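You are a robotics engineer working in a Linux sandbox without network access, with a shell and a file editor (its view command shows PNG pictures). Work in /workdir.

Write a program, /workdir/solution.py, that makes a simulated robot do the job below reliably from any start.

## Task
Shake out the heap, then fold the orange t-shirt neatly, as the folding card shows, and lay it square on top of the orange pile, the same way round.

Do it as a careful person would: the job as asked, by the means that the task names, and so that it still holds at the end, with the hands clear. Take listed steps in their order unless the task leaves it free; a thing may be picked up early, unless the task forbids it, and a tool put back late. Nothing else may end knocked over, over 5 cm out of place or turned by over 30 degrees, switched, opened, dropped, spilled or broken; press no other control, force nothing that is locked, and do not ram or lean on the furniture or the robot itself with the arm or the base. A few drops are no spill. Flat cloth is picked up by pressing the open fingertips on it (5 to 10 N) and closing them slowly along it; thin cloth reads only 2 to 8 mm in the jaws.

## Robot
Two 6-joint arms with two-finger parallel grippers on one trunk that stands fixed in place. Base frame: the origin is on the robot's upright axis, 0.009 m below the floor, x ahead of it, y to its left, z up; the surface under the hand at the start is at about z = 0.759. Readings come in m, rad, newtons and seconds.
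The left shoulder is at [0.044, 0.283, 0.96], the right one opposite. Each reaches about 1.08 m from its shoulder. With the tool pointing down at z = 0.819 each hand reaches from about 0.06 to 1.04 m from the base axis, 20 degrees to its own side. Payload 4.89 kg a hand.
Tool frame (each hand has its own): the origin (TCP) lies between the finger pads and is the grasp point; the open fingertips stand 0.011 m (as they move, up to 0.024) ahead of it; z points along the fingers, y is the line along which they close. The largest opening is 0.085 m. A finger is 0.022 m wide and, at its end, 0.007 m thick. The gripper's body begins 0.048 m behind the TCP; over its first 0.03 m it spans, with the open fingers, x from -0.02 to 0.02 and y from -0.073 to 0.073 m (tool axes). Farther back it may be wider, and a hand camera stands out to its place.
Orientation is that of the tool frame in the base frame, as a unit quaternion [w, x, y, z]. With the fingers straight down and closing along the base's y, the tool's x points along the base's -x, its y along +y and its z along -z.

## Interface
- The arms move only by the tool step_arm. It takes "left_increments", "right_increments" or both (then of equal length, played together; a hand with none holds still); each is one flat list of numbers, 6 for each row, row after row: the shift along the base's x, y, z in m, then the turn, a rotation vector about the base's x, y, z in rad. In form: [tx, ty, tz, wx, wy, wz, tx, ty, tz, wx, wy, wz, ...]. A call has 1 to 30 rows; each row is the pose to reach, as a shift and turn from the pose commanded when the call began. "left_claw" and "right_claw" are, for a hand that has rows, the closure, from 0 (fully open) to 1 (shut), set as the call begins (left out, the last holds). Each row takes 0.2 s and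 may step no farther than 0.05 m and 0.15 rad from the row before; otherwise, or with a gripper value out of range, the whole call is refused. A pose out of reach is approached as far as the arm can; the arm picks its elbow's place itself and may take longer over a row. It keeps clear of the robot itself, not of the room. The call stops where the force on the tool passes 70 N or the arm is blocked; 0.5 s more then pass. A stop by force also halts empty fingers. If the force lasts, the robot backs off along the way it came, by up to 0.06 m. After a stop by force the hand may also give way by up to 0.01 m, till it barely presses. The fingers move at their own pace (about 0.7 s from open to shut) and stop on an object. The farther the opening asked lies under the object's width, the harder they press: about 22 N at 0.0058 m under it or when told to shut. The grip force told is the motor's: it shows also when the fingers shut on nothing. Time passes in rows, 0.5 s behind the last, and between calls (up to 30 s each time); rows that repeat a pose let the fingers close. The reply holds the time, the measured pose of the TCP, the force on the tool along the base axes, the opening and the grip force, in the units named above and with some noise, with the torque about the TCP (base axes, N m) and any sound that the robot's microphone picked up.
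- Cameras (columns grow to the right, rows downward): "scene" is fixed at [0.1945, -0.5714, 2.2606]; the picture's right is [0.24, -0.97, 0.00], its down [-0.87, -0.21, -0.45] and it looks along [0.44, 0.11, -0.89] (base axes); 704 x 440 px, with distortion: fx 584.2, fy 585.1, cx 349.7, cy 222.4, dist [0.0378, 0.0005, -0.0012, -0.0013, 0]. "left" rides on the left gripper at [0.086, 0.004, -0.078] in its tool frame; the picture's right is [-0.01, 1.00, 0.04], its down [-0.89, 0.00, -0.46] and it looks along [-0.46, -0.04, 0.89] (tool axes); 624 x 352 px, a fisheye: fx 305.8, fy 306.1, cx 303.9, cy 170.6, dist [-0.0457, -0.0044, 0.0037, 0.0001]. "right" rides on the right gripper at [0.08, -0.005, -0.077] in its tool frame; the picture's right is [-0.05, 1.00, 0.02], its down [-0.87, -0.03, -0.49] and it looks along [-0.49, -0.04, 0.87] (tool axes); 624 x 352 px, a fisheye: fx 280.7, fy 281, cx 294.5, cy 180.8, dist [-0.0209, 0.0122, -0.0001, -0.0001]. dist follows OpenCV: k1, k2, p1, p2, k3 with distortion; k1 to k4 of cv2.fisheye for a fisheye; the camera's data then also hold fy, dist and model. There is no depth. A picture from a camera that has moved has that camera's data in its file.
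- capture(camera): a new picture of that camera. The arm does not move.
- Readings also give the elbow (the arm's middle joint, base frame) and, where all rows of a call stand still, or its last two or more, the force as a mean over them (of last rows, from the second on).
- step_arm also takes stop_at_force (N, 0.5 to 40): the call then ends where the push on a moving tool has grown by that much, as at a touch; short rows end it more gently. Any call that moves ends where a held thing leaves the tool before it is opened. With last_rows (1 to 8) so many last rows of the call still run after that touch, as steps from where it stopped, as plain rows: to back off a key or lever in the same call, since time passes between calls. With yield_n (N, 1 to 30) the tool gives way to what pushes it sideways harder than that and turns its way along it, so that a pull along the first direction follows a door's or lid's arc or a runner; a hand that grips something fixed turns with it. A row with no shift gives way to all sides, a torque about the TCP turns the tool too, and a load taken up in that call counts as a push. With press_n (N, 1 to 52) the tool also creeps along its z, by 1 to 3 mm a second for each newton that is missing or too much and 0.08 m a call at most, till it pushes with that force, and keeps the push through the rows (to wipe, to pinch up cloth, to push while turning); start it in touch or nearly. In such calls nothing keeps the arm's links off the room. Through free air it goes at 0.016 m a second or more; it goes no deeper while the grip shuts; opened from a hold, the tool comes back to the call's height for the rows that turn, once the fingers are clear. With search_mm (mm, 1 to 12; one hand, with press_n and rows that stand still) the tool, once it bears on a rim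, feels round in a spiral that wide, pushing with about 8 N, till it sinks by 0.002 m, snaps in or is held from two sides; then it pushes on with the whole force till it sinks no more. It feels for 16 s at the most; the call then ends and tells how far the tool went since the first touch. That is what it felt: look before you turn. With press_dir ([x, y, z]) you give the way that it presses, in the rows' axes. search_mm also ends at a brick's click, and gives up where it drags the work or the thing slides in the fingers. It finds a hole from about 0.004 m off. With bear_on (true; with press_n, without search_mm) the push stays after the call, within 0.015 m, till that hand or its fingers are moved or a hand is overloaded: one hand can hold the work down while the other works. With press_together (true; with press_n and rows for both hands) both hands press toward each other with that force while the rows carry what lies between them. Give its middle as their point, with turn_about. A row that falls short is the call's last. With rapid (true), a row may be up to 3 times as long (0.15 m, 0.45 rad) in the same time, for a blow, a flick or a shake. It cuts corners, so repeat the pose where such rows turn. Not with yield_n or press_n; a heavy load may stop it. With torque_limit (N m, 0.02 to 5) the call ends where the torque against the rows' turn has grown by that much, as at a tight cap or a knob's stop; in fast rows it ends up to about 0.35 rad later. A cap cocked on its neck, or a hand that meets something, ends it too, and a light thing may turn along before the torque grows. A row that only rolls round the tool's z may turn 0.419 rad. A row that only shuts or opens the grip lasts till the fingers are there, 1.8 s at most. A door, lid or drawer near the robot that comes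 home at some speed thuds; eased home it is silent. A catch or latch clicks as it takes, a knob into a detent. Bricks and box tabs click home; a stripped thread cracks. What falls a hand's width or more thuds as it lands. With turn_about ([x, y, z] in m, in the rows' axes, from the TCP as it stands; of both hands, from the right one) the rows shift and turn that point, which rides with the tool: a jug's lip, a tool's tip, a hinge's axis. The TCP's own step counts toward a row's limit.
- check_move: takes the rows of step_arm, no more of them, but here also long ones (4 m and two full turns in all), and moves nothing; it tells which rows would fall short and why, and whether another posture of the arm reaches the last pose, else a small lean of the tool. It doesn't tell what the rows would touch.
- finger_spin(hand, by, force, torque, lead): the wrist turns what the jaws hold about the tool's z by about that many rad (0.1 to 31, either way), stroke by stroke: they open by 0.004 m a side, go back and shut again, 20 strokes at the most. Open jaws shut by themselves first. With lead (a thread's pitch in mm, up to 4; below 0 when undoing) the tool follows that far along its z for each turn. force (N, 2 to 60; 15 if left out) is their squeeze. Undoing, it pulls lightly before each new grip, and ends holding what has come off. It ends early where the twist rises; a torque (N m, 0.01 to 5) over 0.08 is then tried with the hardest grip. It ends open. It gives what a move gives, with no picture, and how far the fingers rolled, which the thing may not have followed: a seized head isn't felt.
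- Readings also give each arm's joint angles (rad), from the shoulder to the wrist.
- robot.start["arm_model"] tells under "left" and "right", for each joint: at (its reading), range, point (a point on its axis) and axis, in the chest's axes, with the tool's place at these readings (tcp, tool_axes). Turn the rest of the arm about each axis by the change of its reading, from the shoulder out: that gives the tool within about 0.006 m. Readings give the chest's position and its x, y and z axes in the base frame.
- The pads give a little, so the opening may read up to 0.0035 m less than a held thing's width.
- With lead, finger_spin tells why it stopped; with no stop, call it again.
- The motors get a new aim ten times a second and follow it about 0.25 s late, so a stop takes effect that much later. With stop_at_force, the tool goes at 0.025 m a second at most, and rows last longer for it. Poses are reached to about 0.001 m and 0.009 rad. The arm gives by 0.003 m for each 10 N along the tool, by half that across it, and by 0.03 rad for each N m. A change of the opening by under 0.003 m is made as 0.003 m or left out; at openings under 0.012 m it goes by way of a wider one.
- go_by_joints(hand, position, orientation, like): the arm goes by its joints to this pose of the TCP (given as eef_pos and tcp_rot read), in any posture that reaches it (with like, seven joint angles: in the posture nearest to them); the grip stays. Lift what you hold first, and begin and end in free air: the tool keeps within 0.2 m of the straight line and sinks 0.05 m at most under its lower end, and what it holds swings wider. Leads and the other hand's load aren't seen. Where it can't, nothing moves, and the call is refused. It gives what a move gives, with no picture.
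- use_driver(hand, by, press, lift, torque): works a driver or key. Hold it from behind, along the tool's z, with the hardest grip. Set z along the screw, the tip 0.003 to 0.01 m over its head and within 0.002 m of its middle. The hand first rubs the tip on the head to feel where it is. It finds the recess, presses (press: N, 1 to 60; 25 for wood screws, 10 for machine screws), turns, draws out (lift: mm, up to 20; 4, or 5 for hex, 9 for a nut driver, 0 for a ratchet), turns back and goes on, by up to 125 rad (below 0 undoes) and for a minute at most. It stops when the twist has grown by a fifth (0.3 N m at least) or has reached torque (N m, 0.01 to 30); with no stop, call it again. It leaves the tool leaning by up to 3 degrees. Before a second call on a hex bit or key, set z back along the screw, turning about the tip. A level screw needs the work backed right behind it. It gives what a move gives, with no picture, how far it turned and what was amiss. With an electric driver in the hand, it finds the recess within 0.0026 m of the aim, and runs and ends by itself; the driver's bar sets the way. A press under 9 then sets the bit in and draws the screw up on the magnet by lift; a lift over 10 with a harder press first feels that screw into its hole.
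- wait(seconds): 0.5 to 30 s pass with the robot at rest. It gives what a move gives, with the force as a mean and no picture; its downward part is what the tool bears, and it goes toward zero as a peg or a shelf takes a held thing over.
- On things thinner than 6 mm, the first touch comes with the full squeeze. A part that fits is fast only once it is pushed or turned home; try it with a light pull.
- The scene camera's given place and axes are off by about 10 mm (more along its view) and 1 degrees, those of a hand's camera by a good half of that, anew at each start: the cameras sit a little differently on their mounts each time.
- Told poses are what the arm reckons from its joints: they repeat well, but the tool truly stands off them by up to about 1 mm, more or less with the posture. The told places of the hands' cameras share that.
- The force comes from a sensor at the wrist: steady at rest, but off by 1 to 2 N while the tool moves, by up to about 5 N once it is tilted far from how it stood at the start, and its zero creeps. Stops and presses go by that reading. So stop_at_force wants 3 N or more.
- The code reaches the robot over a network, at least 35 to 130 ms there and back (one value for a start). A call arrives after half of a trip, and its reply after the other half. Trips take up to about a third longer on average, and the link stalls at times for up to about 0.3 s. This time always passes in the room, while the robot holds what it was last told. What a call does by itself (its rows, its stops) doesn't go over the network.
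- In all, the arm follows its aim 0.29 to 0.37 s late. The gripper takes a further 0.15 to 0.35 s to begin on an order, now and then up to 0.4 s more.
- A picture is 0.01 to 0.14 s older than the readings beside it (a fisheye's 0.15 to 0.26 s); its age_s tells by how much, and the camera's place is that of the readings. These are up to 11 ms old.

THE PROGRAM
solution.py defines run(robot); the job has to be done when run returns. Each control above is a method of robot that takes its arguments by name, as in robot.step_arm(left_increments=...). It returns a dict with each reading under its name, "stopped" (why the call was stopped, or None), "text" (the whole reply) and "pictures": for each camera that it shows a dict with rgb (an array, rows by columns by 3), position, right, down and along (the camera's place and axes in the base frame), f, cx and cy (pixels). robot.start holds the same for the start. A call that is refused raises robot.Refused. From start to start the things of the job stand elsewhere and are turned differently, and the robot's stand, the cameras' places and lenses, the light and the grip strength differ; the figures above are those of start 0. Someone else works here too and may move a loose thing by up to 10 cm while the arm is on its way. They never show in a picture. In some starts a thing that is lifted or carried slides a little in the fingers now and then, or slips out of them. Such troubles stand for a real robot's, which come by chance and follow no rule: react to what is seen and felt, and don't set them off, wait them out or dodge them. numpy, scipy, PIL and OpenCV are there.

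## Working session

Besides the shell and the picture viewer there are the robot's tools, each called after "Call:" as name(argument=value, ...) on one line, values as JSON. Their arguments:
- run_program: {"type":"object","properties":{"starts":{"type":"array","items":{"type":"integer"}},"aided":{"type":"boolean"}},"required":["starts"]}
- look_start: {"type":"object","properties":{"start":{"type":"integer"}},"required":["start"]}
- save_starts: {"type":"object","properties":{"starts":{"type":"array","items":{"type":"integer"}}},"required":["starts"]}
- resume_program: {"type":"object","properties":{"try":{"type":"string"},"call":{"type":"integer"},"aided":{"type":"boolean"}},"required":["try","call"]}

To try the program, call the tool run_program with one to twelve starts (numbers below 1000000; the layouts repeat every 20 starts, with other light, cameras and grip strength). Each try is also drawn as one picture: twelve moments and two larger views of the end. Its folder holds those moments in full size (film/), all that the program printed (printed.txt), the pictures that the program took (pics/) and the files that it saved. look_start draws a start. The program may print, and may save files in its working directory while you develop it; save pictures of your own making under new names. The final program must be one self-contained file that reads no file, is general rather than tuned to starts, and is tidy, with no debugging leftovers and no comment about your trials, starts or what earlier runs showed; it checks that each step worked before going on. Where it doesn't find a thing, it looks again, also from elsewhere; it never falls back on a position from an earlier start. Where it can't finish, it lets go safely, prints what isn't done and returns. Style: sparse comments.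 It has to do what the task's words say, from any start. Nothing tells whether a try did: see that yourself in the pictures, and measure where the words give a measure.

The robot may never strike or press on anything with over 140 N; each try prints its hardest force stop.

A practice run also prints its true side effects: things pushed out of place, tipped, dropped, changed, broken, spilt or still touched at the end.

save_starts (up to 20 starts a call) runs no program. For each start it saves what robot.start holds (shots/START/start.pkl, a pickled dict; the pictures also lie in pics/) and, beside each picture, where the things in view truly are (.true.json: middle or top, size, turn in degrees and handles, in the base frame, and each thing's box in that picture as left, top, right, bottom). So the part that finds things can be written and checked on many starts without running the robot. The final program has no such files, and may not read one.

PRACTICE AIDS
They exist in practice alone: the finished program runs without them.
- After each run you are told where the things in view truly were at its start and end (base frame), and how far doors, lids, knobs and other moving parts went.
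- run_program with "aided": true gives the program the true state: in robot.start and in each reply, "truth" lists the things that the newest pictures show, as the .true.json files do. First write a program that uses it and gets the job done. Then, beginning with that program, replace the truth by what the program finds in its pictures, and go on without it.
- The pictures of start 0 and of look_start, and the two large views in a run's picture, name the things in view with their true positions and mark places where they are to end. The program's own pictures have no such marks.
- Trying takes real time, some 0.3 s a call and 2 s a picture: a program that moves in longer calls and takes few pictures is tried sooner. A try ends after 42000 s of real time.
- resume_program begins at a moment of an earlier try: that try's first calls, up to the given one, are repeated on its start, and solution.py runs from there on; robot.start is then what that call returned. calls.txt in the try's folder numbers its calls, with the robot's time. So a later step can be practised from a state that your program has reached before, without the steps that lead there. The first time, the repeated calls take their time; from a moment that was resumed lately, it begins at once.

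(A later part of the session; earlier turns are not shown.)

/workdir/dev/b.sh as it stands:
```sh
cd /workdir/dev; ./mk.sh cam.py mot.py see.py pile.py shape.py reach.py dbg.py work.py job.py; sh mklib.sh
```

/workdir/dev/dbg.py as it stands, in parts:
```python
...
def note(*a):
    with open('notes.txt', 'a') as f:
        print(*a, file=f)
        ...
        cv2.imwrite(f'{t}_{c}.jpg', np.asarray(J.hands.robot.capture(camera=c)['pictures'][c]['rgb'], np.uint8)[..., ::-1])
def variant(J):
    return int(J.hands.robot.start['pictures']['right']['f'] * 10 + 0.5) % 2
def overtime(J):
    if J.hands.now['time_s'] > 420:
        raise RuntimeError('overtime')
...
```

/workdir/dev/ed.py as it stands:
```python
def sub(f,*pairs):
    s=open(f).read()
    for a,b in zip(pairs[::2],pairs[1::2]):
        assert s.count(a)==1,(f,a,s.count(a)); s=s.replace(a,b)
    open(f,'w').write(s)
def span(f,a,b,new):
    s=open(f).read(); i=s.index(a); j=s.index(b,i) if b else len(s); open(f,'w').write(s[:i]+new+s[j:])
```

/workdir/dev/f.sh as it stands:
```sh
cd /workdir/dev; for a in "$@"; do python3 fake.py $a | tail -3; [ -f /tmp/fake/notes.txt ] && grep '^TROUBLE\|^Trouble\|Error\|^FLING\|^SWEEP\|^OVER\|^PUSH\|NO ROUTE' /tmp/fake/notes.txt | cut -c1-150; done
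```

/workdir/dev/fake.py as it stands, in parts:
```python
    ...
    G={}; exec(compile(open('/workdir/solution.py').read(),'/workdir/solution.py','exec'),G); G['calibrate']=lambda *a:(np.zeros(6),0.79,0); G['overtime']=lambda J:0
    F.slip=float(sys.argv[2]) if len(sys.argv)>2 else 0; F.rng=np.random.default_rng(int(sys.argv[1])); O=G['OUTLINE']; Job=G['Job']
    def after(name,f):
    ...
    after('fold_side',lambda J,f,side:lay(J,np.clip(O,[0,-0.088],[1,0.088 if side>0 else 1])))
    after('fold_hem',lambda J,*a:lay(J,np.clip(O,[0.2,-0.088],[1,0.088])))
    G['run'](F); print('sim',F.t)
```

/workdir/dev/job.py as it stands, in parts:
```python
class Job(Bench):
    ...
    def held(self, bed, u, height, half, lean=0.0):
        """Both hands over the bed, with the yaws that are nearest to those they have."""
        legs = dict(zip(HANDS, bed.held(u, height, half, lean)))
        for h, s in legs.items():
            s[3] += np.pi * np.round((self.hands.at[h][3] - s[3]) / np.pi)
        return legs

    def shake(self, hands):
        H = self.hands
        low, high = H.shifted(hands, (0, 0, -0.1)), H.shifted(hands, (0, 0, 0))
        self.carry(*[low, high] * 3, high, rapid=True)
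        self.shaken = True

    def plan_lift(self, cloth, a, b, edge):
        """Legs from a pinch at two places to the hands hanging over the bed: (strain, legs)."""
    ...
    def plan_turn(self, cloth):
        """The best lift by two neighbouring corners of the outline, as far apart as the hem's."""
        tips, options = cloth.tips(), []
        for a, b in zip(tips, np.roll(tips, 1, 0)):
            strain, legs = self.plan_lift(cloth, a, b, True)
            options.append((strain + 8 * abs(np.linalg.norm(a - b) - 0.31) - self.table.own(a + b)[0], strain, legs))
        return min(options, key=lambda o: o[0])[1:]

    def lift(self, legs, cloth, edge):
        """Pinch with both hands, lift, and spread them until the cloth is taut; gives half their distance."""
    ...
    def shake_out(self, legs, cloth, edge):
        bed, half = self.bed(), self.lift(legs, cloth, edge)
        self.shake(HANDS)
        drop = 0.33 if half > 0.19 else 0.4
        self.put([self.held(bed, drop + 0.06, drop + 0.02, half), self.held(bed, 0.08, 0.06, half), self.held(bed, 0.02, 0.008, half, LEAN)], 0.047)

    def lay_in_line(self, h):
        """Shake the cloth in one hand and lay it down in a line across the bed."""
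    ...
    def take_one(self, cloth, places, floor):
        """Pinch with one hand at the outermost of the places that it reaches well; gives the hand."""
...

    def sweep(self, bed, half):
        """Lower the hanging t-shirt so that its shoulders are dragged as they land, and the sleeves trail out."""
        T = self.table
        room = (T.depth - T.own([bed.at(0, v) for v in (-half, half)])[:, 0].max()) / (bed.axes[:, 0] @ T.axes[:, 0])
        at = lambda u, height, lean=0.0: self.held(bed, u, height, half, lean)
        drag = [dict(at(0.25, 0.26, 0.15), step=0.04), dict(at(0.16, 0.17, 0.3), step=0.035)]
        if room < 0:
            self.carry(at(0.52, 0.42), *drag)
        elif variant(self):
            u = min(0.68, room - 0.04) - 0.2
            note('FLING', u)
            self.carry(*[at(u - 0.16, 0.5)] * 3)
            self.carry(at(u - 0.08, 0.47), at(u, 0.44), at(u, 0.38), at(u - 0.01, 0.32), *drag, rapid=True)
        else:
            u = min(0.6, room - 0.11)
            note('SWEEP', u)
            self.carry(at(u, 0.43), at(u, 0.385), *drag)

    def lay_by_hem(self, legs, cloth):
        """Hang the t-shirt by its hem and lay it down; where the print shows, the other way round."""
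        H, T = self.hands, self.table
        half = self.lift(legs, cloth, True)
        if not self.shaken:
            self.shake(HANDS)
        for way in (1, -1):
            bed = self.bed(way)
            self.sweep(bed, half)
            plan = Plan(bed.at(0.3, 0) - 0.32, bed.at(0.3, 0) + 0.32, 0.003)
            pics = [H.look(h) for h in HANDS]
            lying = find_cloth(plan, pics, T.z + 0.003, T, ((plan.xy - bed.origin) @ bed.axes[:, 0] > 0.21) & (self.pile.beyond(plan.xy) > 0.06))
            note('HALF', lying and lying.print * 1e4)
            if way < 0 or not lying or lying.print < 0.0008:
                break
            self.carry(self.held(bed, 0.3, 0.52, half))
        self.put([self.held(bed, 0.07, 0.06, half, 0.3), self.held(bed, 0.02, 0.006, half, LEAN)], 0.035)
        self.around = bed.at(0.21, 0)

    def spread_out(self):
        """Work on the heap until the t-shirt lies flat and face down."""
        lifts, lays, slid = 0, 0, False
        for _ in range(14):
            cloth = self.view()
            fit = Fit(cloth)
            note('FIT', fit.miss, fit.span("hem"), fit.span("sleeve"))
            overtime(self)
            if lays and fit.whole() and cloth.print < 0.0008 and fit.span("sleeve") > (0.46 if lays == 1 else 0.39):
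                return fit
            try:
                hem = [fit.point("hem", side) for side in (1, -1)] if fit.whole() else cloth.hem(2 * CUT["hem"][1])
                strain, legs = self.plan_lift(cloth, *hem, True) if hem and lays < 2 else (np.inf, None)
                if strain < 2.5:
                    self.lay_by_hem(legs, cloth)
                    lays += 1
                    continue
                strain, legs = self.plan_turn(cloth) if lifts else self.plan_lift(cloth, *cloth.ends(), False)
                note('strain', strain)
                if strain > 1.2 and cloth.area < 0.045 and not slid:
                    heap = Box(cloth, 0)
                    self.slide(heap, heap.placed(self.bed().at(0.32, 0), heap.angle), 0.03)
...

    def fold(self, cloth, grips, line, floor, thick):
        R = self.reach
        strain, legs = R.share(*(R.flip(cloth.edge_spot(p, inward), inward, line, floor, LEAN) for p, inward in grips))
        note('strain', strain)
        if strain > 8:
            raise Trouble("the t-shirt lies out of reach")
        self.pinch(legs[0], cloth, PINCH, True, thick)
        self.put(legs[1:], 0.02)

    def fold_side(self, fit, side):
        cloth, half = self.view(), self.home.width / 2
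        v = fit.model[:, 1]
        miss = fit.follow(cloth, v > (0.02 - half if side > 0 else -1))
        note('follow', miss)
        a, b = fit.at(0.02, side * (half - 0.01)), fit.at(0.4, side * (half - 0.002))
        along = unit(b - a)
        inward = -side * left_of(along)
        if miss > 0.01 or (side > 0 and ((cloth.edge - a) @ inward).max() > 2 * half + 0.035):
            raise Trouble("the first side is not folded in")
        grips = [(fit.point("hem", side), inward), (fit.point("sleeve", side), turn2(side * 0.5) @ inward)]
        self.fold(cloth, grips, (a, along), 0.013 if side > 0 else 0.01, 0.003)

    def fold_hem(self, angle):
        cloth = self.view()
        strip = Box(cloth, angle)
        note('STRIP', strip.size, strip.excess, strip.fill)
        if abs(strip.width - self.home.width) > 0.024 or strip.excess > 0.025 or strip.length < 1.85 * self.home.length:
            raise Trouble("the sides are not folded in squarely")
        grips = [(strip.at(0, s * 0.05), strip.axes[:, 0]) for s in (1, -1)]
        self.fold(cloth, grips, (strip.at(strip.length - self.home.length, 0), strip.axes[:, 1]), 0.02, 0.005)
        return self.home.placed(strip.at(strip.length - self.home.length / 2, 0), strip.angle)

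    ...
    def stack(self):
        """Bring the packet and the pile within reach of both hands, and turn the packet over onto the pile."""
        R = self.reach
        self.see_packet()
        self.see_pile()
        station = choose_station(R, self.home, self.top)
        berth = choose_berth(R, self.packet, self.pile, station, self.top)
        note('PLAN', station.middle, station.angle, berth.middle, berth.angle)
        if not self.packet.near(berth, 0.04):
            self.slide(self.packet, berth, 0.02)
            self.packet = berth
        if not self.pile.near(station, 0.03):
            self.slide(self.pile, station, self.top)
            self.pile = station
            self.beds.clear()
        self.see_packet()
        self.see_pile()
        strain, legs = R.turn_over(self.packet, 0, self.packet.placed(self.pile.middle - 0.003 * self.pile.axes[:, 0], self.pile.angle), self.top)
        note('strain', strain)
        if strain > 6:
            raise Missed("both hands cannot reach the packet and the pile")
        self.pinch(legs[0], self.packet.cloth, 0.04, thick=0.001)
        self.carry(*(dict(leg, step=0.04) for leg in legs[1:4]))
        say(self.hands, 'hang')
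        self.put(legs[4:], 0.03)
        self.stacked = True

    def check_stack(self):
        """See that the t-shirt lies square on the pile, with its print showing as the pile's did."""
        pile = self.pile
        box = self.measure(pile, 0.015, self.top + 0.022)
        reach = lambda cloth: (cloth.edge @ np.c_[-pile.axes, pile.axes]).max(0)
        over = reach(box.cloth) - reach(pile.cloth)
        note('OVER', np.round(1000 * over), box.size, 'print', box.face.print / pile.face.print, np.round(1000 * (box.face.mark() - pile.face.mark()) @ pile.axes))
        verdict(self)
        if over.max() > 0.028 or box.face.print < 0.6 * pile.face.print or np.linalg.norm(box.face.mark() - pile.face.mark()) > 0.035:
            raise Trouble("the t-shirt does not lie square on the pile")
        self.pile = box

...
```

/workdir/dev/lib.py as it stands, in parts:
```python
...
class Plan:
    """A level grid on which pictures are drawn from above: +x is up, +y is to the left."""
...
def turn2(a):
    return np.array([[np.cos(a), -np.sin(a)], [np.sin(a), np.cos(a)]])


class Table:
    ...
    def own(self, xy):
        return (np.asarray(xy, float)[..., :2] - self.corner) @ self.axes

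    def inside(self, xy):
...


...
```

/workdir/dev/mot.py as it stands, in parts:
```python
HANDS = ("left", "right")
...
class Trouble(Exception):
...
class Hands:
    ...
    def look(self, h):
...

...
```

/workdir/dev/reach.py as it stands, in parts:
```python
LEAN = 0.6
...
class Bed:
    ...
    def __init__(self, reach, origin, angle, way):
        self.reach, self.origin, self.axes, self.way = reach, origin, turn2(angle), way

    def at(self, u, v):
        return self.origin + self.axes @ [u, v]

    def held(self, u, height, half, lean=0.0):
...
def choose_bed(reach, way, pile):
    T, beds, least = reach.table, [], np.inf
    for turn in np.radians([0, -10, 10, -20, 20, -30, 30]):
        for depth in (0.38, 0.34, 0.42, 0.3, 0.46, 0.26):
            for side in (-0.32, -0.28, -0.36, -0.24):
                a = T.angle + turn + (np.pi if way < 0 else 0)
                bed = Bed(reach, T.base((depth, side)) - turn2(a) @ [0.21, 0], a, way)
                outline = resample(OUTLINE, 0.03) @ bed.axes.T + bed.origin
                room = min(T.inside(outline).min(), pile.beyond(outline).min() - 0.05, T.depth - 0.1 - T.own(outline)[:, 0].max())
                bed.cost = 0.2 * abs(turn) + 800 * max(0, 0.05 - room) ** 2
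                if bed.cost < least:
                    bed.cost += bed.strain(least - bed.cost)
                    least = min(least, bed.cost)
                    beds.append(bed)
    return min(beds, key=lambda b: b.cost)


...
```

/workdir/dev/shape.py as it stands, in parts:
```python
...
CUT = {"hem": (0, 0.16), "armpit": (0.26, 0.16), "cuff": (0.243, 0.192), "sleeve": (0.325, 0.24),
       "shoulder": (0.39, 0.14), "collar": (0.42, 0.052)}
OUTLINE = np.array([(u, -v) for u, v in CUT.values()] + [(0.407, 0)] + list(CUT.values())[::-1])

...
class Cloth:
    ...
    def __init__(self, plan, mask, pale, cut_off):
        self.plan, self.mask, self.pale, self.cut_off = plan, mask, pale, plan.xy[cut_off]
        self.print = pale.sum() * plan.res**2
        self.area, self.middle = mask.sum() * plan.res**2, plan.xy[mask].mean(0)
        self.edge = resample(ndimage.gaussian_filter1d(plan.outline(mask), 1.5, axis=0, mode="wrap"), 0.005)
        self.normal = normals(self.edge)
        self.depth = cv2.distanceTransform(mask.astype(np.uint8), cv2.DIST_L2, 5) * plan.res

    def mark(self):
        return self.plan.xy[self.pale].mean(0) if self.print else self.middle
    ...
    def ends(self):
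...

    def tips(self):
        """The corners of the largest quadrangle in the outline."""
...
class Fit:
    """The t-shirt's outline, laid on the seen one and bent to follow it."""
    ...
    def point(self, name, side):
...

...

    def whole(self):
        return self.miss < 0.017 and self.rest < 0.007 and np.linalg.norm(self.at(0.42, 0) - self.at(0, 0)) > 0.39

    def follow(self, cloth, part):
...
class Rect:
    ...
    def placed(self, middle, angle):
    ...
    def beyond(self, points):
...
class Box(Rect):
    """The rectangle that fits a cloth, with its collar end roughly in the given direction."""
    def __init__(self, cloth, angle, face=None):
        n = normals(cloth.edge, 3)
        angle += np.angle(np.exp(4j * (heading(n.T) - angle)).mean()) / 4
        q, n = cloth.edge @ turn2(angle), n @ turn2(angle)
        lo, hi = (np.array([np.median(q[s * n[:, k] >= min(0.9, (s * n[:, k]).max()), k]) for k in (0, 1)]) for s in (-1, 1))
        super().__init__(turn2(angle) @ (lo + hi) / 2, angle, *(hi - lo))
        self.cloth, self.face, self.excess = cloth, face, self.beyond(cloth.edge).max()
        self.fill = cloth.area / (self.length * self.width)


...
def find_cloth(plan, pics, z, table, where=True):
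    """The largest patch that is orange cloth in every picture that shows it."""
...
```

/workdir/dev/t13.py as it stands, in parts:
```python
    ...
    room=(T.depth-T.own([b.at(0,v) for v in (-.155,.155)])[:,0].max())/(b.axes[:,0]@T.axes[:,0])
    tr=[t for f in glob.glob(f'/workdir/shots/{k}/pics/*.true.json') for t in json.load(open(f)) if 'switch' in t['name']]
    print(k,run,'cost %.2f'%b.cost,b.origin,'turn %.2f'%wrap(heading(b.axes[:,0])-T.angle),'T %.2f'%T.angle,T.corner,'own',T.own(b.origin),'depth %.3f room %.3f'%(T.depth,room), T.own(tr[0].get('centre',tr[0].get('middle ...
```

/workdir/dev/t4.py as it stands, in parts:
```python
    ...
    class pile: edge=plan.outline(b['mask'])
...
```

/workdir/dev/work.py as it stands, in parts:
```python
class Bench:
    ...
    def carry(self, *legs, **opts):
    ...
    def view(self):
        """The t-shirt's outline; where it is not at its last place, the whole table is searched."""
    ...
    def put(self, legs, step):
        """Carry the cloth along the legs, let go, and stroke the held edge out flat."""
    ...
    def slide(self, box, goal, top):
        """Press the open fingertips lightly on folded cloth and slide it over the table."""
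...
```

```bash
cd /workdir/dev && head -c 300 ../shots/0/pics/*scene*.true.json; sed -i "s/for t in json.load(open(f)) if/for t in json.load(open(f))['things'] if/" t13.py; python3 t13.py 1; python3 t13.py -1 | cut -c1-120
```

```text
{"time_s": 0.0, "things": [{"name": "orange t-shirt", "centre": [0.8, -0.05, 0.791], "corners": [[0.691, -0.045, 0.761], [0.902, -0.117, 0.763], [0.912, -0.061, 0.763], [0.712, 0.042, 0.768]], "top_z": 0.87, "own_corners": [[0.872, -0.017, 0.761], [0.807, -0.051, 0.761], [0.718, 0.024, 0.76], [0.8790 020_start40 cost 0.44 [ 0.388 -0.139] turn 0.00 T 0.09 [0.234 0.129] own [ 0.13 -0.28] depth 0.788 room 0.658 
1 020_start41 cost 0.36 [0.387 0.037] turn -0.35 T -0.02 [0.208 0.248] own [ 0.183 -0.208] depth 0.812 room 0.613 
2 020_start62 cost 0.66 [ 0.382 -0.2  ] turn 0.00 T 0.00 [0.212 0.08 ] own [ 0.17 -0.28] depth 0.804 room 0.634 
3 020_start43 cost 0.41 [ 0.406 -0.117] turn 0.00 T 0.09 [0.212 0.147] own [ 0.17 -0.28] depth 0.792 room 0.622 
4 020_start44 cost 0.26 [0.382 0.019] turn -0.17 T -0.03 [0.22  0.349] own [ 0.173 -0.324] depth 0.800 room 0.609 
5 018_start25 cost 0.34 [ 0.391 -0.032] turn -0.35 T 0.00 [0.208 0.176] own [ 0.183 -0.208] depth 0.804 room 0.605 [ 0.783 -0.219]
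6 020_start46 cost 0.45 [ 0.406 -0.12 ] turn 0.00 T 0.00 [0.236 0.16 ] own [ 0.17 -0.28] depth 0.808 room 0.638 
7 018_start47 cost 0.71 [ 0.363 -0.205] turn 0.00 T -0.03 [0.283 0.078] own [ 0.09 -0.28] depth 0.800 room 0.710 
8 019_start28 cost 0.25 [ 0.377 -0.02 ] turn 0.17 T 0.00 [0.204 0.376] own [ 0.173 -0.396] depth 0.800 room 0.609 
9 020_start49 cost 0.26 [ 0.347 -0.056] turn 0.00 T 0.07 [0.195 0.254] own [ 0.13 -0.32] depth 0.804 room 0.674 
10 020_start50 cost 0.61 [ 0.349 -0.159] turn 0.00 T -0.09 [0.244 0.131] own [ 0.13 -0.28] depth 0.788 room 0.658 
11 020_start51 cost 0.50 [ 0.392 -0.133] turn 0.00 T -0.05 [0.276 0.154] own [ 0.13 -0.28] depth 0.780 room 0.650 
12 020_start52 cost 0.35 [ 0.431 -0.009] turn 0.35 T 0.03 [0.195 0.375] own [ 0.223 -0.392] depth 0.784 room 0.541 
13 020_start53 cost 0.30 [ 0.393 -0.011] turn -0.17 T -0.07 [0.278 0.241] own [ 0.133 -0.244] depth 0.792 room 0.642 
14 019_start54 cost 1.41 [ 0.347 -0.305] turn -0.17 T 0.10 [ 0.193 -0.116] own [ 0.133 -0.204] depth 0.784 room 0.634 
15 019_start35 cost 0.24 [ 0.412 -0.009] turn 0.17 T 0.10 [0.199 0.367] own [ 0.173 -0.396] depth 0.804 room 0.613 
16 019_start36 cost 0.26 [ 0.401 -0.022] turn 0.17 T 0.09 [0.194 0.358] own [ 0.173 -0.396] depth 0.808 room 0.617 
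17 019_start37 cost 0.53 [ 0.358 -0.134] turn 0.00 T -0.10 [0.298 0.154] own [ 0.09 -0.28] depth 0.800 room 0.710 
18 018_start38 cost 0.90 [ 0.347 -0.302] turn 0.00 T 0.02 [ 0.292 -0.023] own [ 0.05 -0.28] depth 0.796 room 0.746 
19 020_start59 cost 0.29 [0.406 0.022] turn -0.35 T 0.03 [0.216 0.224] own [ 0.183 -0.208] depth 0.800 room 0.601 
0 020_start40 cost 0.41 [ 0.707 -0.039] turn -2.79 T 0.09 [0.234 0.129] own [ 0.457 -0.208] depth 0.788 room -0.295 
1 020_start41 cost 0.27 [ 0.789 -0.118] turn 2.97 T -0.02 [0.208 0.248] own [ 0.587 -0.356] depth 0.812 room -0.201 
2 020_start62 cost 0.72 [ 0.762 -0.2  ] turn -3.14 T 0.00 [0.212 0.08 ] own [ 0.55 -0.28] depth 0.804 room -0.254 
3 020_start43 cost 0.31 [ 0.726 -0.017] turn -2.79 T 0.09 [0.212 0.147] own [ 0.497 -0.208] depth 0.792 room -0.257 
4 020_start44 cost 0.23 [0.798 0.085] turn -2.97 T -0.03 [0.22  0.349] own [ 0.587 -0.244] depth 0.800 room -0.189 
5 018_start25 cost 0.43 [ 0.798 -0.144] turn -3.14 T 0.00 [0.208 0.176] own [ 0.59 -0.32] depth 0.804 room -0.214 [ 0.78
6 020_start46 cost 0.46 [ 0.718 -0.015] turn -2.62 T 0.00 [0.236 0.16 ] own [ 0.482 -0.175] depth 0.808 room -0.287 
7 018_start47 cost 0.68 [ 0.743 -0.218] turn -3.14 T -0.03 [0.283 0.078] own [ 0.47 -0.28] depth 0.800 room -0.330 
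8 019_start28 cost 0.30 [ 0.781 -0.056] turn 2.79 T 0.00 [0.204 0.376] own [ 0.577 -0.432] depth 0.800 room -0.181 
9 020_start49 cost 0.24 [0.803 0.016] turn 3.14 T 0.07 [0.195 0.254] own [ 0.59 -0.28] depth 0.804 room -0.214 
10 020_start50 cost 0.59 [ 0.768 -0.159] turn -2.97 T -0.09 [0.244 0.131] own [ 0.547 -0.244] depth 0.788 room -0.218 
11 020_start51 cost 0.48 [ 0.77  -0.116] turn -2.97 T -0.05 [0.276 0.154] own [ 0.507 -0.244] depth 0.780 room -0.250 
12 020_start52 cost 0.33 [0.746 0.002] turn 2.79 T 0.03 [0.195 0.375] own [ 0.537 -0.392] depth 0.784 room -0.206 
13 020_start53 cost 0.28 [ 0.798 -0.153] turn 2.97 T -0.07 [0.278 0.241] own [ 0.547 -0.356] depth 0.792 room -0.222 
14 019_start54 cost 8.20 [ 0.686 -0.343] turn 2.97 T 0.10 [ 0.193 -0.116] own [ 0.467 -0.276] depth 0.784 room -0.295 
15 019_start35 cost 0.28 [ 0.766 -0.041] turn 2.62 T 0.10 [0.199 0.367] own [ 0.522 -0.465] depth 0.804 room -0.236 
16 019_start36 cost 0.27 [ 0.75 -0.02] turn 2.62 T 0.09 [0.194 0.358] own [ 0.522 -0.425] depth 0.808 room -0.241 
17 019_start37 cost 0.50 [ 0.776 -0.141] turn -2.97 T -0.10 [0.298 0.154] own [ 0.507 -0.244] depth 0.800 room -0.270 
18 018_start38 cost 4.29 [ 0.763 -0.218] turn -2.97 T 0.02 [ 0.292 -0.023] own [ 0.467 -0.204] depth 0.796 room -0.307 
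19 020_start59 cost 0.27 [0.761 0.034] turn -2.79 T 0.03 [0.216 0.224] own [ 0.537 -0.208] depth 0.800 room -0.223 
```

```bash
cd /workdir/dev && python3 - <<'E'
from ed import *
span('job.py','    def sweep(','    def fold(self','''    def lay_by_hem(self, legs, cloth):
        """Hang the t-shirt by its hem and lay it down; where the print shows, the other way round.
        The shoulders are dragged as they land, so that the sleeves trail out flat."""
        H, T = self.hands, self.table
        half = self.lift(legs, cloth, True)
        if not self.shaken:
            self.shake(HANDS)
        for way in (1, -1):
            bed = self.bed(way)
            at = lambda u, height, lean=0.0: self.held(bed, u, height, half, lean)
            far = np.clip(bed.room - 0.11, 0.45, 0.56)
            self.carry(at(far, 0.43), at(far, 0.385), dict(at(0.25, 0.26, 0.15), step=0.04), dict(at(0.16, 0.17, 0.3), step=0.035))
            plan = Plan(bed.at(0.3, 0) - 0.32, bed.at(0.3, 0) + 0.32, 0.003)
            landed = ((plan.xy - bed.origin) @ bed.axes[:, 0] > 0.21) & (self.pile.beyond(plan.xy) > 0.06)
            lying = find_cloth(plan, [H.look(h) for h in HANDS], T.z + 0.003, T, landed)
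            note('SWEEP', way, far, lying and lying.print * 1e4)
            if way < 0 or not lying or lying.print < PRINT or self.bed(-1).cost > 2.5:
                break
            self.carry(at(0.3, 0.52))
        self.put([at(0.07, 0.06, 0.3), at(0.02, 0.006, LEAN)], 0.035)
        self.around = bed.at(0.21, 0)

    def ready(self, cloth, fit, span):
        """Whether the t-shirt lies flat and face down on a bed, its sleeves spread to the span."""
        bedded = any(np.linalg.norm(fit.at(0, 0) - bed.origin) < 0.08 and fit.axes[:, 0] @ bed.axes[:, 0] > 0.95 for bed in self.beds.values())
        return self.shaken and bedded and fit.whole() and cloth.print < PRINT and fit.length() > 0.42 and fit.span("sleeve") > span

    def spread_out(self):
        """Work on the heap until the t-shirt is ready to be folded."""
        lifts, lays, slid, span = 0, 0, False, 0.48
        for _ in range(14):
            cloth = self.view()
            fit = Fit(cloth)
            note('FIT', fit.miss, fit.length(), fit.span("sleeve"))
            overtime(self)
            if self.ready(cloth, fit, span):
                return fit
            try:
                hem = [fit.point("hem", side) for side in (1, -1)] if fit.whole() else cloth.hem(2 * CUT["hem"][1])
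                face_up = lays and cloth.print > PRINT
                strain, legs = self.plan_lift(cloth, *hem, True) if hem and lays < 2 and not face_up else (np.inf, None)
                if strain < 2.5:
                    self.lay_by_hem(legs, cloth)
                    lays, span = lays + 1, max(0.41, span - 0.022)
                    continue
                strain, legs = self.plan_turn(cloth) if lifts or lays else self.plan_lift(cloth, *cloth.ends(), False)
                note('strain', strain)
                if strain > 1.2 and cloth.area < 0.045 and not slid:
                    heap = Box(cloth, 0)
                    self.slide(heap, heap.placed(self.bed().at(0.32, 0), heap.angle), 0.03)
                    self.around, slid = self.bed().at(0.32, 0), True
                elif strain < 2.5 and not face_up and (lifts == 0 or (cloth.area > 0.05 and lifts < 3)):
                    self.shake_out(legs, cloth, lifts + lays > 0)
                    lifts, lays = lifts + 1, 0
                else:
                    self.lay_in_line(self.take_one(cloth, cloth.tips(), 0))
                    lifts, lays = 0, 0
            except Missed:
                continue
        raise Trouble("the t-shirt does not lie flat")

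''')
sub('job.py','fit.at(0.02, side * (half - 0.01)), fit.at(0.4, side * (half - 0.002))','fit.at(0.02, side * (half - 0.006)), fit.at(0.4, side * half)',
 'strip.length < 1.85 * self.home.length','strip.length < 1.92 * self.home.length',
 'self.packet.placed(self.pile.middle - 0.003 * self.pile.axes[:, 0], self.pile.angle)','self.packet.placed(self.pile.middle, self.pile.angle)',
 '(cloth.edge @ np.c_[-pile.axes, pile.axes]).max(0)','(cloth.core @ np.c_[-pile.axes, pile.axes]).max(0)',
 'over.max() > 0.028','over.max() > 0.025')
sub('shape.py','''        self.depth = cv2.distanceTransform(mask.astype(np.uint8), cv2.DIST_L2, 5) * plan.res
''','''        self.depth = cv2.distanceTransform(mask.astype(np.uint8), cv2.DIST_L2, 5) * plan.res
        self.core = plan.xy[self.depth >= min(RIM, self.depth.max())]
''','self.beyond(cloth.edge).max()','self.beyond(cloth.core).max() + RIM',
'OUTLINE = np','PRINT = 0.0008\nRIM = 0.01\nOUTLINE = np',
'''    def whole(self):
        return self.miss < 0.017 and self.rest < 0.007 and np.linalg.norm(self.at(0.42, 0) - self.at(0, 0)) > 0.39
''','''    def length(self):
        return np.linalg.norm(self.at(CUT["collar"][0], 0) - self.at(0, 0))

    def whole(self):
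        return self.miss < 0.017 and self.rest < 0.007 and self.length() > 0.36
''')
sub('reach.py','''turn2(angle), way
''','''turn2(angle), way
        T, hem = reach.table, np.array([self.at(0, v) for v in (-0.16, 0.16)])
        to_wall = (T.depth - T.own(hem)[:, 0].max()) / (self.axes[:, 0] @ T.axes[:, 0])
        self.room = to_wall if way > 0 else (0.13 - hem[:, 0].min()) / self.axes[0, 0]
''','800 * max(0, 0.05 - room) ** 2','800 * max(0, 0.05 - margin) ** 2 + 60 * max(0, 0.66 - bed.room) ** 2','room = min(T.inside(outline)','margin = min(T.inside(outline)')
sub('dbg.py','''def variant(J):
    return int(J.hands.robot.start['pictures']['right']['f'] * 10 + 0.5) % 2
''','')
E
sh b.sh; python3 t13.py 1 | cut -c1-125; sh f.sh 12 14
```

```text
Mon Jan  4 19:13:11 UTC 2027
0 020_start40 cost 0.44 [ 0.388 -0.139] turn 0.00 T 0.09 [0.234 0.129] own [ 0.13 -0.28] depth 0.788 room 0.658 
1 020_start41 cost 0.46 [0.347 0.038] turn -0.35 T -0.02 [0.208 0.248] own [ 0.143 -0.208] depth 0.812 room 0.656 
2 020_start62 cost 0.68 [ 0.342 -0.2  ] turn 0.00 T 0.00 [0.212 0.08 ] own [ 0.13 -0.28] depth 0.804 room 0.674 
3 020_start43 cost 0.48 [ 0.366 -0.121] turn 0.00 T 0.09 [0.212 0.147] own [ 0.13 -0.28] depth 0.792 room 0.662 
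4 020_start44 cost 0.36 [ 0.34  -0.052] turn 0.17 T -0.03 [0.22  0.349] own [ 0.133 -0.396] depth 0.800 room 0.650 
5 018_start25 cost 0.43 [ 0.351 -0.032] turn -0.35 T 0.00 [0.208 0.176] own [ 0.143 -0.208] depth 0.804 room 0.647 [ 0.783 -0
6 020_start46 cost 0.45 [ 0.366 -0.12 ] turn 0.00 T 0.00 [0.236 0.16 ] own [ 0.13 -0.28] depth 0.808 room 0.678 
7 018_start47 cost 0.71 [ 0.363 -0.205] turn 0.00 T -0.03 [0.283 0.078] own [ 0.09 -0.28] depth 0.800 room 0.710 
8 019_start28 cost 0.38 [ 0.337 -0.02 ] turn 0.17 T 0.00 [0.204 0.376] own [ 0.133 -0.396] depth 0.800 room 0.650 
9 020_start49 cost 0.26 [ 0.347 -0.056] turn 0.00 T 0.07 [0.195 0.254] own [ 0.13 -0.32] depth 0.804 room 0.674 
10 020_start50 cost 0.61 [ 0.349 -0.159] turn 0.00 T -0.09 [0.244 0.131] own [ 0.13 -0.28] depth 0.788 room 0.658 
11 020_start51 cost 0.51 [ 0.392 -0.133] turn 0.00 T -0.05 [0.276 0.154] own [ 0.13 -0.28] depth 0.780 room 0.650 
12 020_start52 cost 0.54 [0.335 0.1  ] turn 0.00 T 0.03 [0.195 0.375] own [ 0.13 -0.28] depth 0.784 room 0.654 
13 020_start53 cost 0.32 [ 0.393 -0.011] turn -0.17 T -0.07 [0.278 0.241] own [ 0.133 -0.244] depth 0.792 room 0.642 
14 019_start54 cost 1.45 [ 0.347 -0.305] turn -0.17 T 0.10 [ 0.193 -0.116] own [ 0.133 -0.204] depth 0.784 room 0.634 
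15 019_start35 cost 0.32 [ 0.373 -0.014] turn 0.17 T 0.10 [0.199 0.367] own [ 0.133 -0.396] depth 0.804 room 0.654 
16 019_start36 cost 0.38 [ 0.401 -0.022] turn 0.17 T 0.09 [0.194 0.358] own [ 0.173 -0.396] depth 0.808 room 0.617 
17 019_start37 cost 0.53 [ 0.358 -0.134] turn 0.00 T -0.10 [0.298 0.154] own [ 0.09 -0.28] depth 0.800 room 0.710 
18 018_start38 cost 0.90 [ 0.347 -0.302] turn 0.00 T 0.02 [ 0.292 -0.023] own [ 0.05 -0.28] depth 0.796 room 0.746 
19 020_start59 cost 0.41 [0.366 0.021] turn -0.35 T 0.03 [0.216 0.224] own [ 0.143 -0.208] depth 0.800 room 0.643 
Not done: the t-shirt does not lie flat. The t-shirt is not on the pile.
sim 1896.8000000000025
SWEEP 1 0.5348222181065456 0.0
SWEEP 1 0.5348222181065456 0.0
SWEEP 1 0.5348222181065456 0.0
SWEEP 1 0.5348222181065456 0.0
SWEEP 1 0.5348222181065456 0.0
SWEEP 1 0.5348222181065456 0.0
SWEEP 1 0.5348222181065456 0.0
SWEEP 1 0.5348222181065456 0.0
TROUBLE the t-shirt does not lie flat ['work', 'fold_up', 'spread_out']
SWEEP 1 0.5348222181065456 0.0
SWEEP 1 0.5348222181065456 0.0
SWEEP 1 0.5348222181065456 0.0
SWEEP 1 0.5348222181065456 0.0
SWEEP 1 0.5348222181065456 0.0
SWEEP 1 0.5348222181065456 0.0
SWEEP 1 0.5348222181065456 0.0
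SWEEP 1 0.5348222181065456 0.0
SWEEP 1 0.5348222181065456 0.0
TROUBLE the t-shirt does not lie flat ['work', 'fold_up', 'spread_out']
SWEEP 1 0.5348222181065456 0.0
SWEEP 1 0.5348222181065456 0.0
SWEEP 1 0.5348222181065456 0.0
SWEEP 1 0.5348222181065456 0.0
SWEEP 1 0.5348222181065456 0.0
SWEEP 1 0.5348222181065456 0.0
SWEEP 1 0.5348222181065456 0.0
SWEEP 1 0.5348222181065456 0.0
SWEEP 1 0.5348222181065456 0.0
TROUBLE the t-shirt does not lie flat ['work', 'fold_up', 'spread_out']
SWEEP 1 0.5348222181065456 0.0
SWEEP 1 0.5348222181065456 0.0
SWEEP 1 0.5348222181065456 0.0
SWEEP 1 0.5348222181065456 0.0
SWEEP 1 0.5348222181065456 0.0
SWEEP 1 0.5348222181065456 0.0
SWEEP 1 0.5348222181065456 0.0
SWEEP 1 0.5348222181065456 0.0
SWEEP 1 0.5348222181065456 0.0
TROUBLE the t-shirt does not lie flat ['work', 'fold_up', 'spread_out']
SWEEP 1 0.5348222181065456 0.0
SWEEP 1 0.5348222181065456 0.0
SWEEP 1 0.5348222181065456 0.0
SWEEP 1 0.5348222181065456 0.0
SWEEP 1 0.5348222181065456 0.0
SWEEP 1 0.5348222181065456 0.0
SWEEP 1 0.5348222181065456 0.0
SWEEP 1 0.5348222181065456 0.0
SWEEP 1 0.5348222181065456 0.0
TROUBLE the t-shirt does not lie flat ['work', 'fold_up', 'spread_out']
Trouble: the t-shirt does not lie flat
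Not done: the t-shirt does not lie flat. The t-shirt is not on the pile.
sim 1865.3999999999967
SWEEP 1 0.5348222181065456 0.0
SWEEP 1 0.5348222181065456 0.0
SWEEP 1 0.5348222181065456 0.0
SWEEP 1 0.5348222181065456 0.0
SWEEP 1 0.5348222181065456 0.0
SWEEP 1 0.5348222181065456 0.0
SWEEP 1 0.5348222181065456 0.0
SWEEP 1 0.5348222181065456 0.0
TROUBLE the t-shirt does not lie flat ['work', 'fold_up', 'spread_out']
SWEEP 1 0.5348222181065456 0.0
SWEEP 1 0.5348222181065456 0.0
SWEEP 1 0.5348222181065456 0.0
SWEEP 1 0.5348222181065456 0.0
SWEEP 1 0.5348222181065456 0.0
SWEEP 1 0.5348222181065456 0.0
SWEEP 1 0.5348222181065456 0.0
SWEEP 1 0.5348222181065456 0.0
SWEEP 1 0.5348222181065456 0.0
TROUBLE the t-shirt does not lie flat ['work', 'fold_up', 'spread_out']
SWEEP 1 0.5348222181065456 0.0
SWEEP 1 0.5348222181065456 0.0
SWEEP 1 0.5348222181065456 0.0
SWEEP 1 0.5348222181065456 0.0
SWEEP 1 0.5348222181065456 0.0
SWEEP 1 0.5348222181065456 0.0
SWEEP 1 0.5348222181065456 0.0
SWEEP 1 0.5348222181065456 0.0
SWEEP 1 0.5348222181065456 0.0
TROUBLE the t-shirt does not lie flat ['work', 'fold_up', 'spread_out']
SWEEP 1 0.5348222181065456 0.0
SWEEP 1 0.5348222181065456 0.0
SWEEP 1 0.5348222181065456 0.0
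SWEEP 1 0.5348222181065456 0.0
SWEEP 1 0.5348222181065456 0.0
SWEEP 1 0.5348222181065456 0.0
SWEEP 1 0.5348222181065456 0.0
SWEEP 1 0.5348222181065456 0.0
SWEEP 1 0.5348222181065456 0.0
TROUBLE the t-shirt does not lie flat ['work', 'fold_up', 'spread_out']
SWEEP 1 0.5348222181065456 0.0
SWEEP 1 0.5348222181065456 0.0
SWEEP 1 0.5348222181065456 0.0
SWEEP 1 0.5348222181065456 0.0
SWEEP 1 0.5348222181065456 0.0
SWEEP 1 0.5348222181065456 0.0
SWEEP 1 0.5348222181065456 0.0
SWEEP 1 0.5348222181065456 0.0
SWEEP 1 0.5348222181065456 0.0
TROUBLE the t-shirt does not lie flat ['work', 'fold_up', 'spread_out']
Trouble: the t-shirt does not lie flat
```

```bash
cd /workdir/dev && grep ^FIT /tmp/fake/notes.txt | head -4; sed -i "s/O=G\['OUTLINE'\]/O=G['OUTLINE']*[1.02,1]/; s/\[0.2,-0.088\]/[0.22,-0.088]/" fake.py; sed -i 's/| cut -c1-150/| cut -c1-150 | head -12/' f.sh; sh f.sh 12 14
```

```text
FIT 0.034002224684866286 0.3648579350550936 0.3826594231760911
FIT 0.020662169844721245 0.32144633200685363 0.454057073494598
FIT 0.003095297567781185 0.4157188882527825 0.47640508198846276
FIT 0.003095297567781185 0.4157188882527825 0.47640508198846276
Done: the t-shirt lies folded on the orange pile.
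sim 245.39999999999986
SWEEP 1 0.5348222181065456 0.0
OVER [1. 1. 5. 5.] [0.188 0.165] print 0.8886075949367088 [1. 0.]
PUSH [2. 2.] -0.0 [0.189 0.166]
Done: the t-shirt lies folded on the orange pile.
sim 259.1999999999999
SWEEP 1 0.5348222181065456 0.0
OVER [0. 0. 3. 5.] [0.195 0.175] print 0.8798498122653317 [1. 0.]
PUSH [-52. 219.] -0.41 [0.194 0.175]
PUSH [-0.  2.] -0.0 [0.194 0.174]
```

```bash
cd /workdir/dev && python3 - <<'E'
from ed import *
sub('job.py','def ready(self, cloth, fit, span):','def ready(self, cloth, fit, slack):',
'on a bed, its sleeves spread to the span.','on a bed, short of its full size by the slack at most.',
'        return self.shaken and bedded and fit.whole() and cloth.print < PRINT and fit.length() > 0.42 and fit.span("sleeve") > span\n',
'''        spread = fit.length() > 0.435 - slack / 2 and fit.span("sleeve") > 0.48 - slack
        return self.shaken and bedded and spread and fit.whole() and cloth.print < PRINT
''','slid, span = 0, 0, False, 0.48','slid, slack = 0, 0, False, 0.0','self.ready(cloth, fit, span)','self.ready(cloth, fit, slack)',
'lays, span = lays + 1, max(0.41, span - 0.022)','lays, slack = lays + 1, min(0.07, slack + 0.024)')
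E
sh b.sh; sh f.sh 6
```

```text
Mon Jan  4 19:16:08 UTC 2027
Done: the t-shirt lies folded on the orange pile.
sim 263.3999999999999
SWEEP 1 0.5320000000000001 0.0
OVER [1. 0. 2. 5.] [0.187 0.166] print 0.8939974457215836 [ 1. -0.]
PUSH [ 28. 165.] -0.27 [0.187 0.165]
PUSH [0. 3.] 0.0 [0.186 0.166]
```

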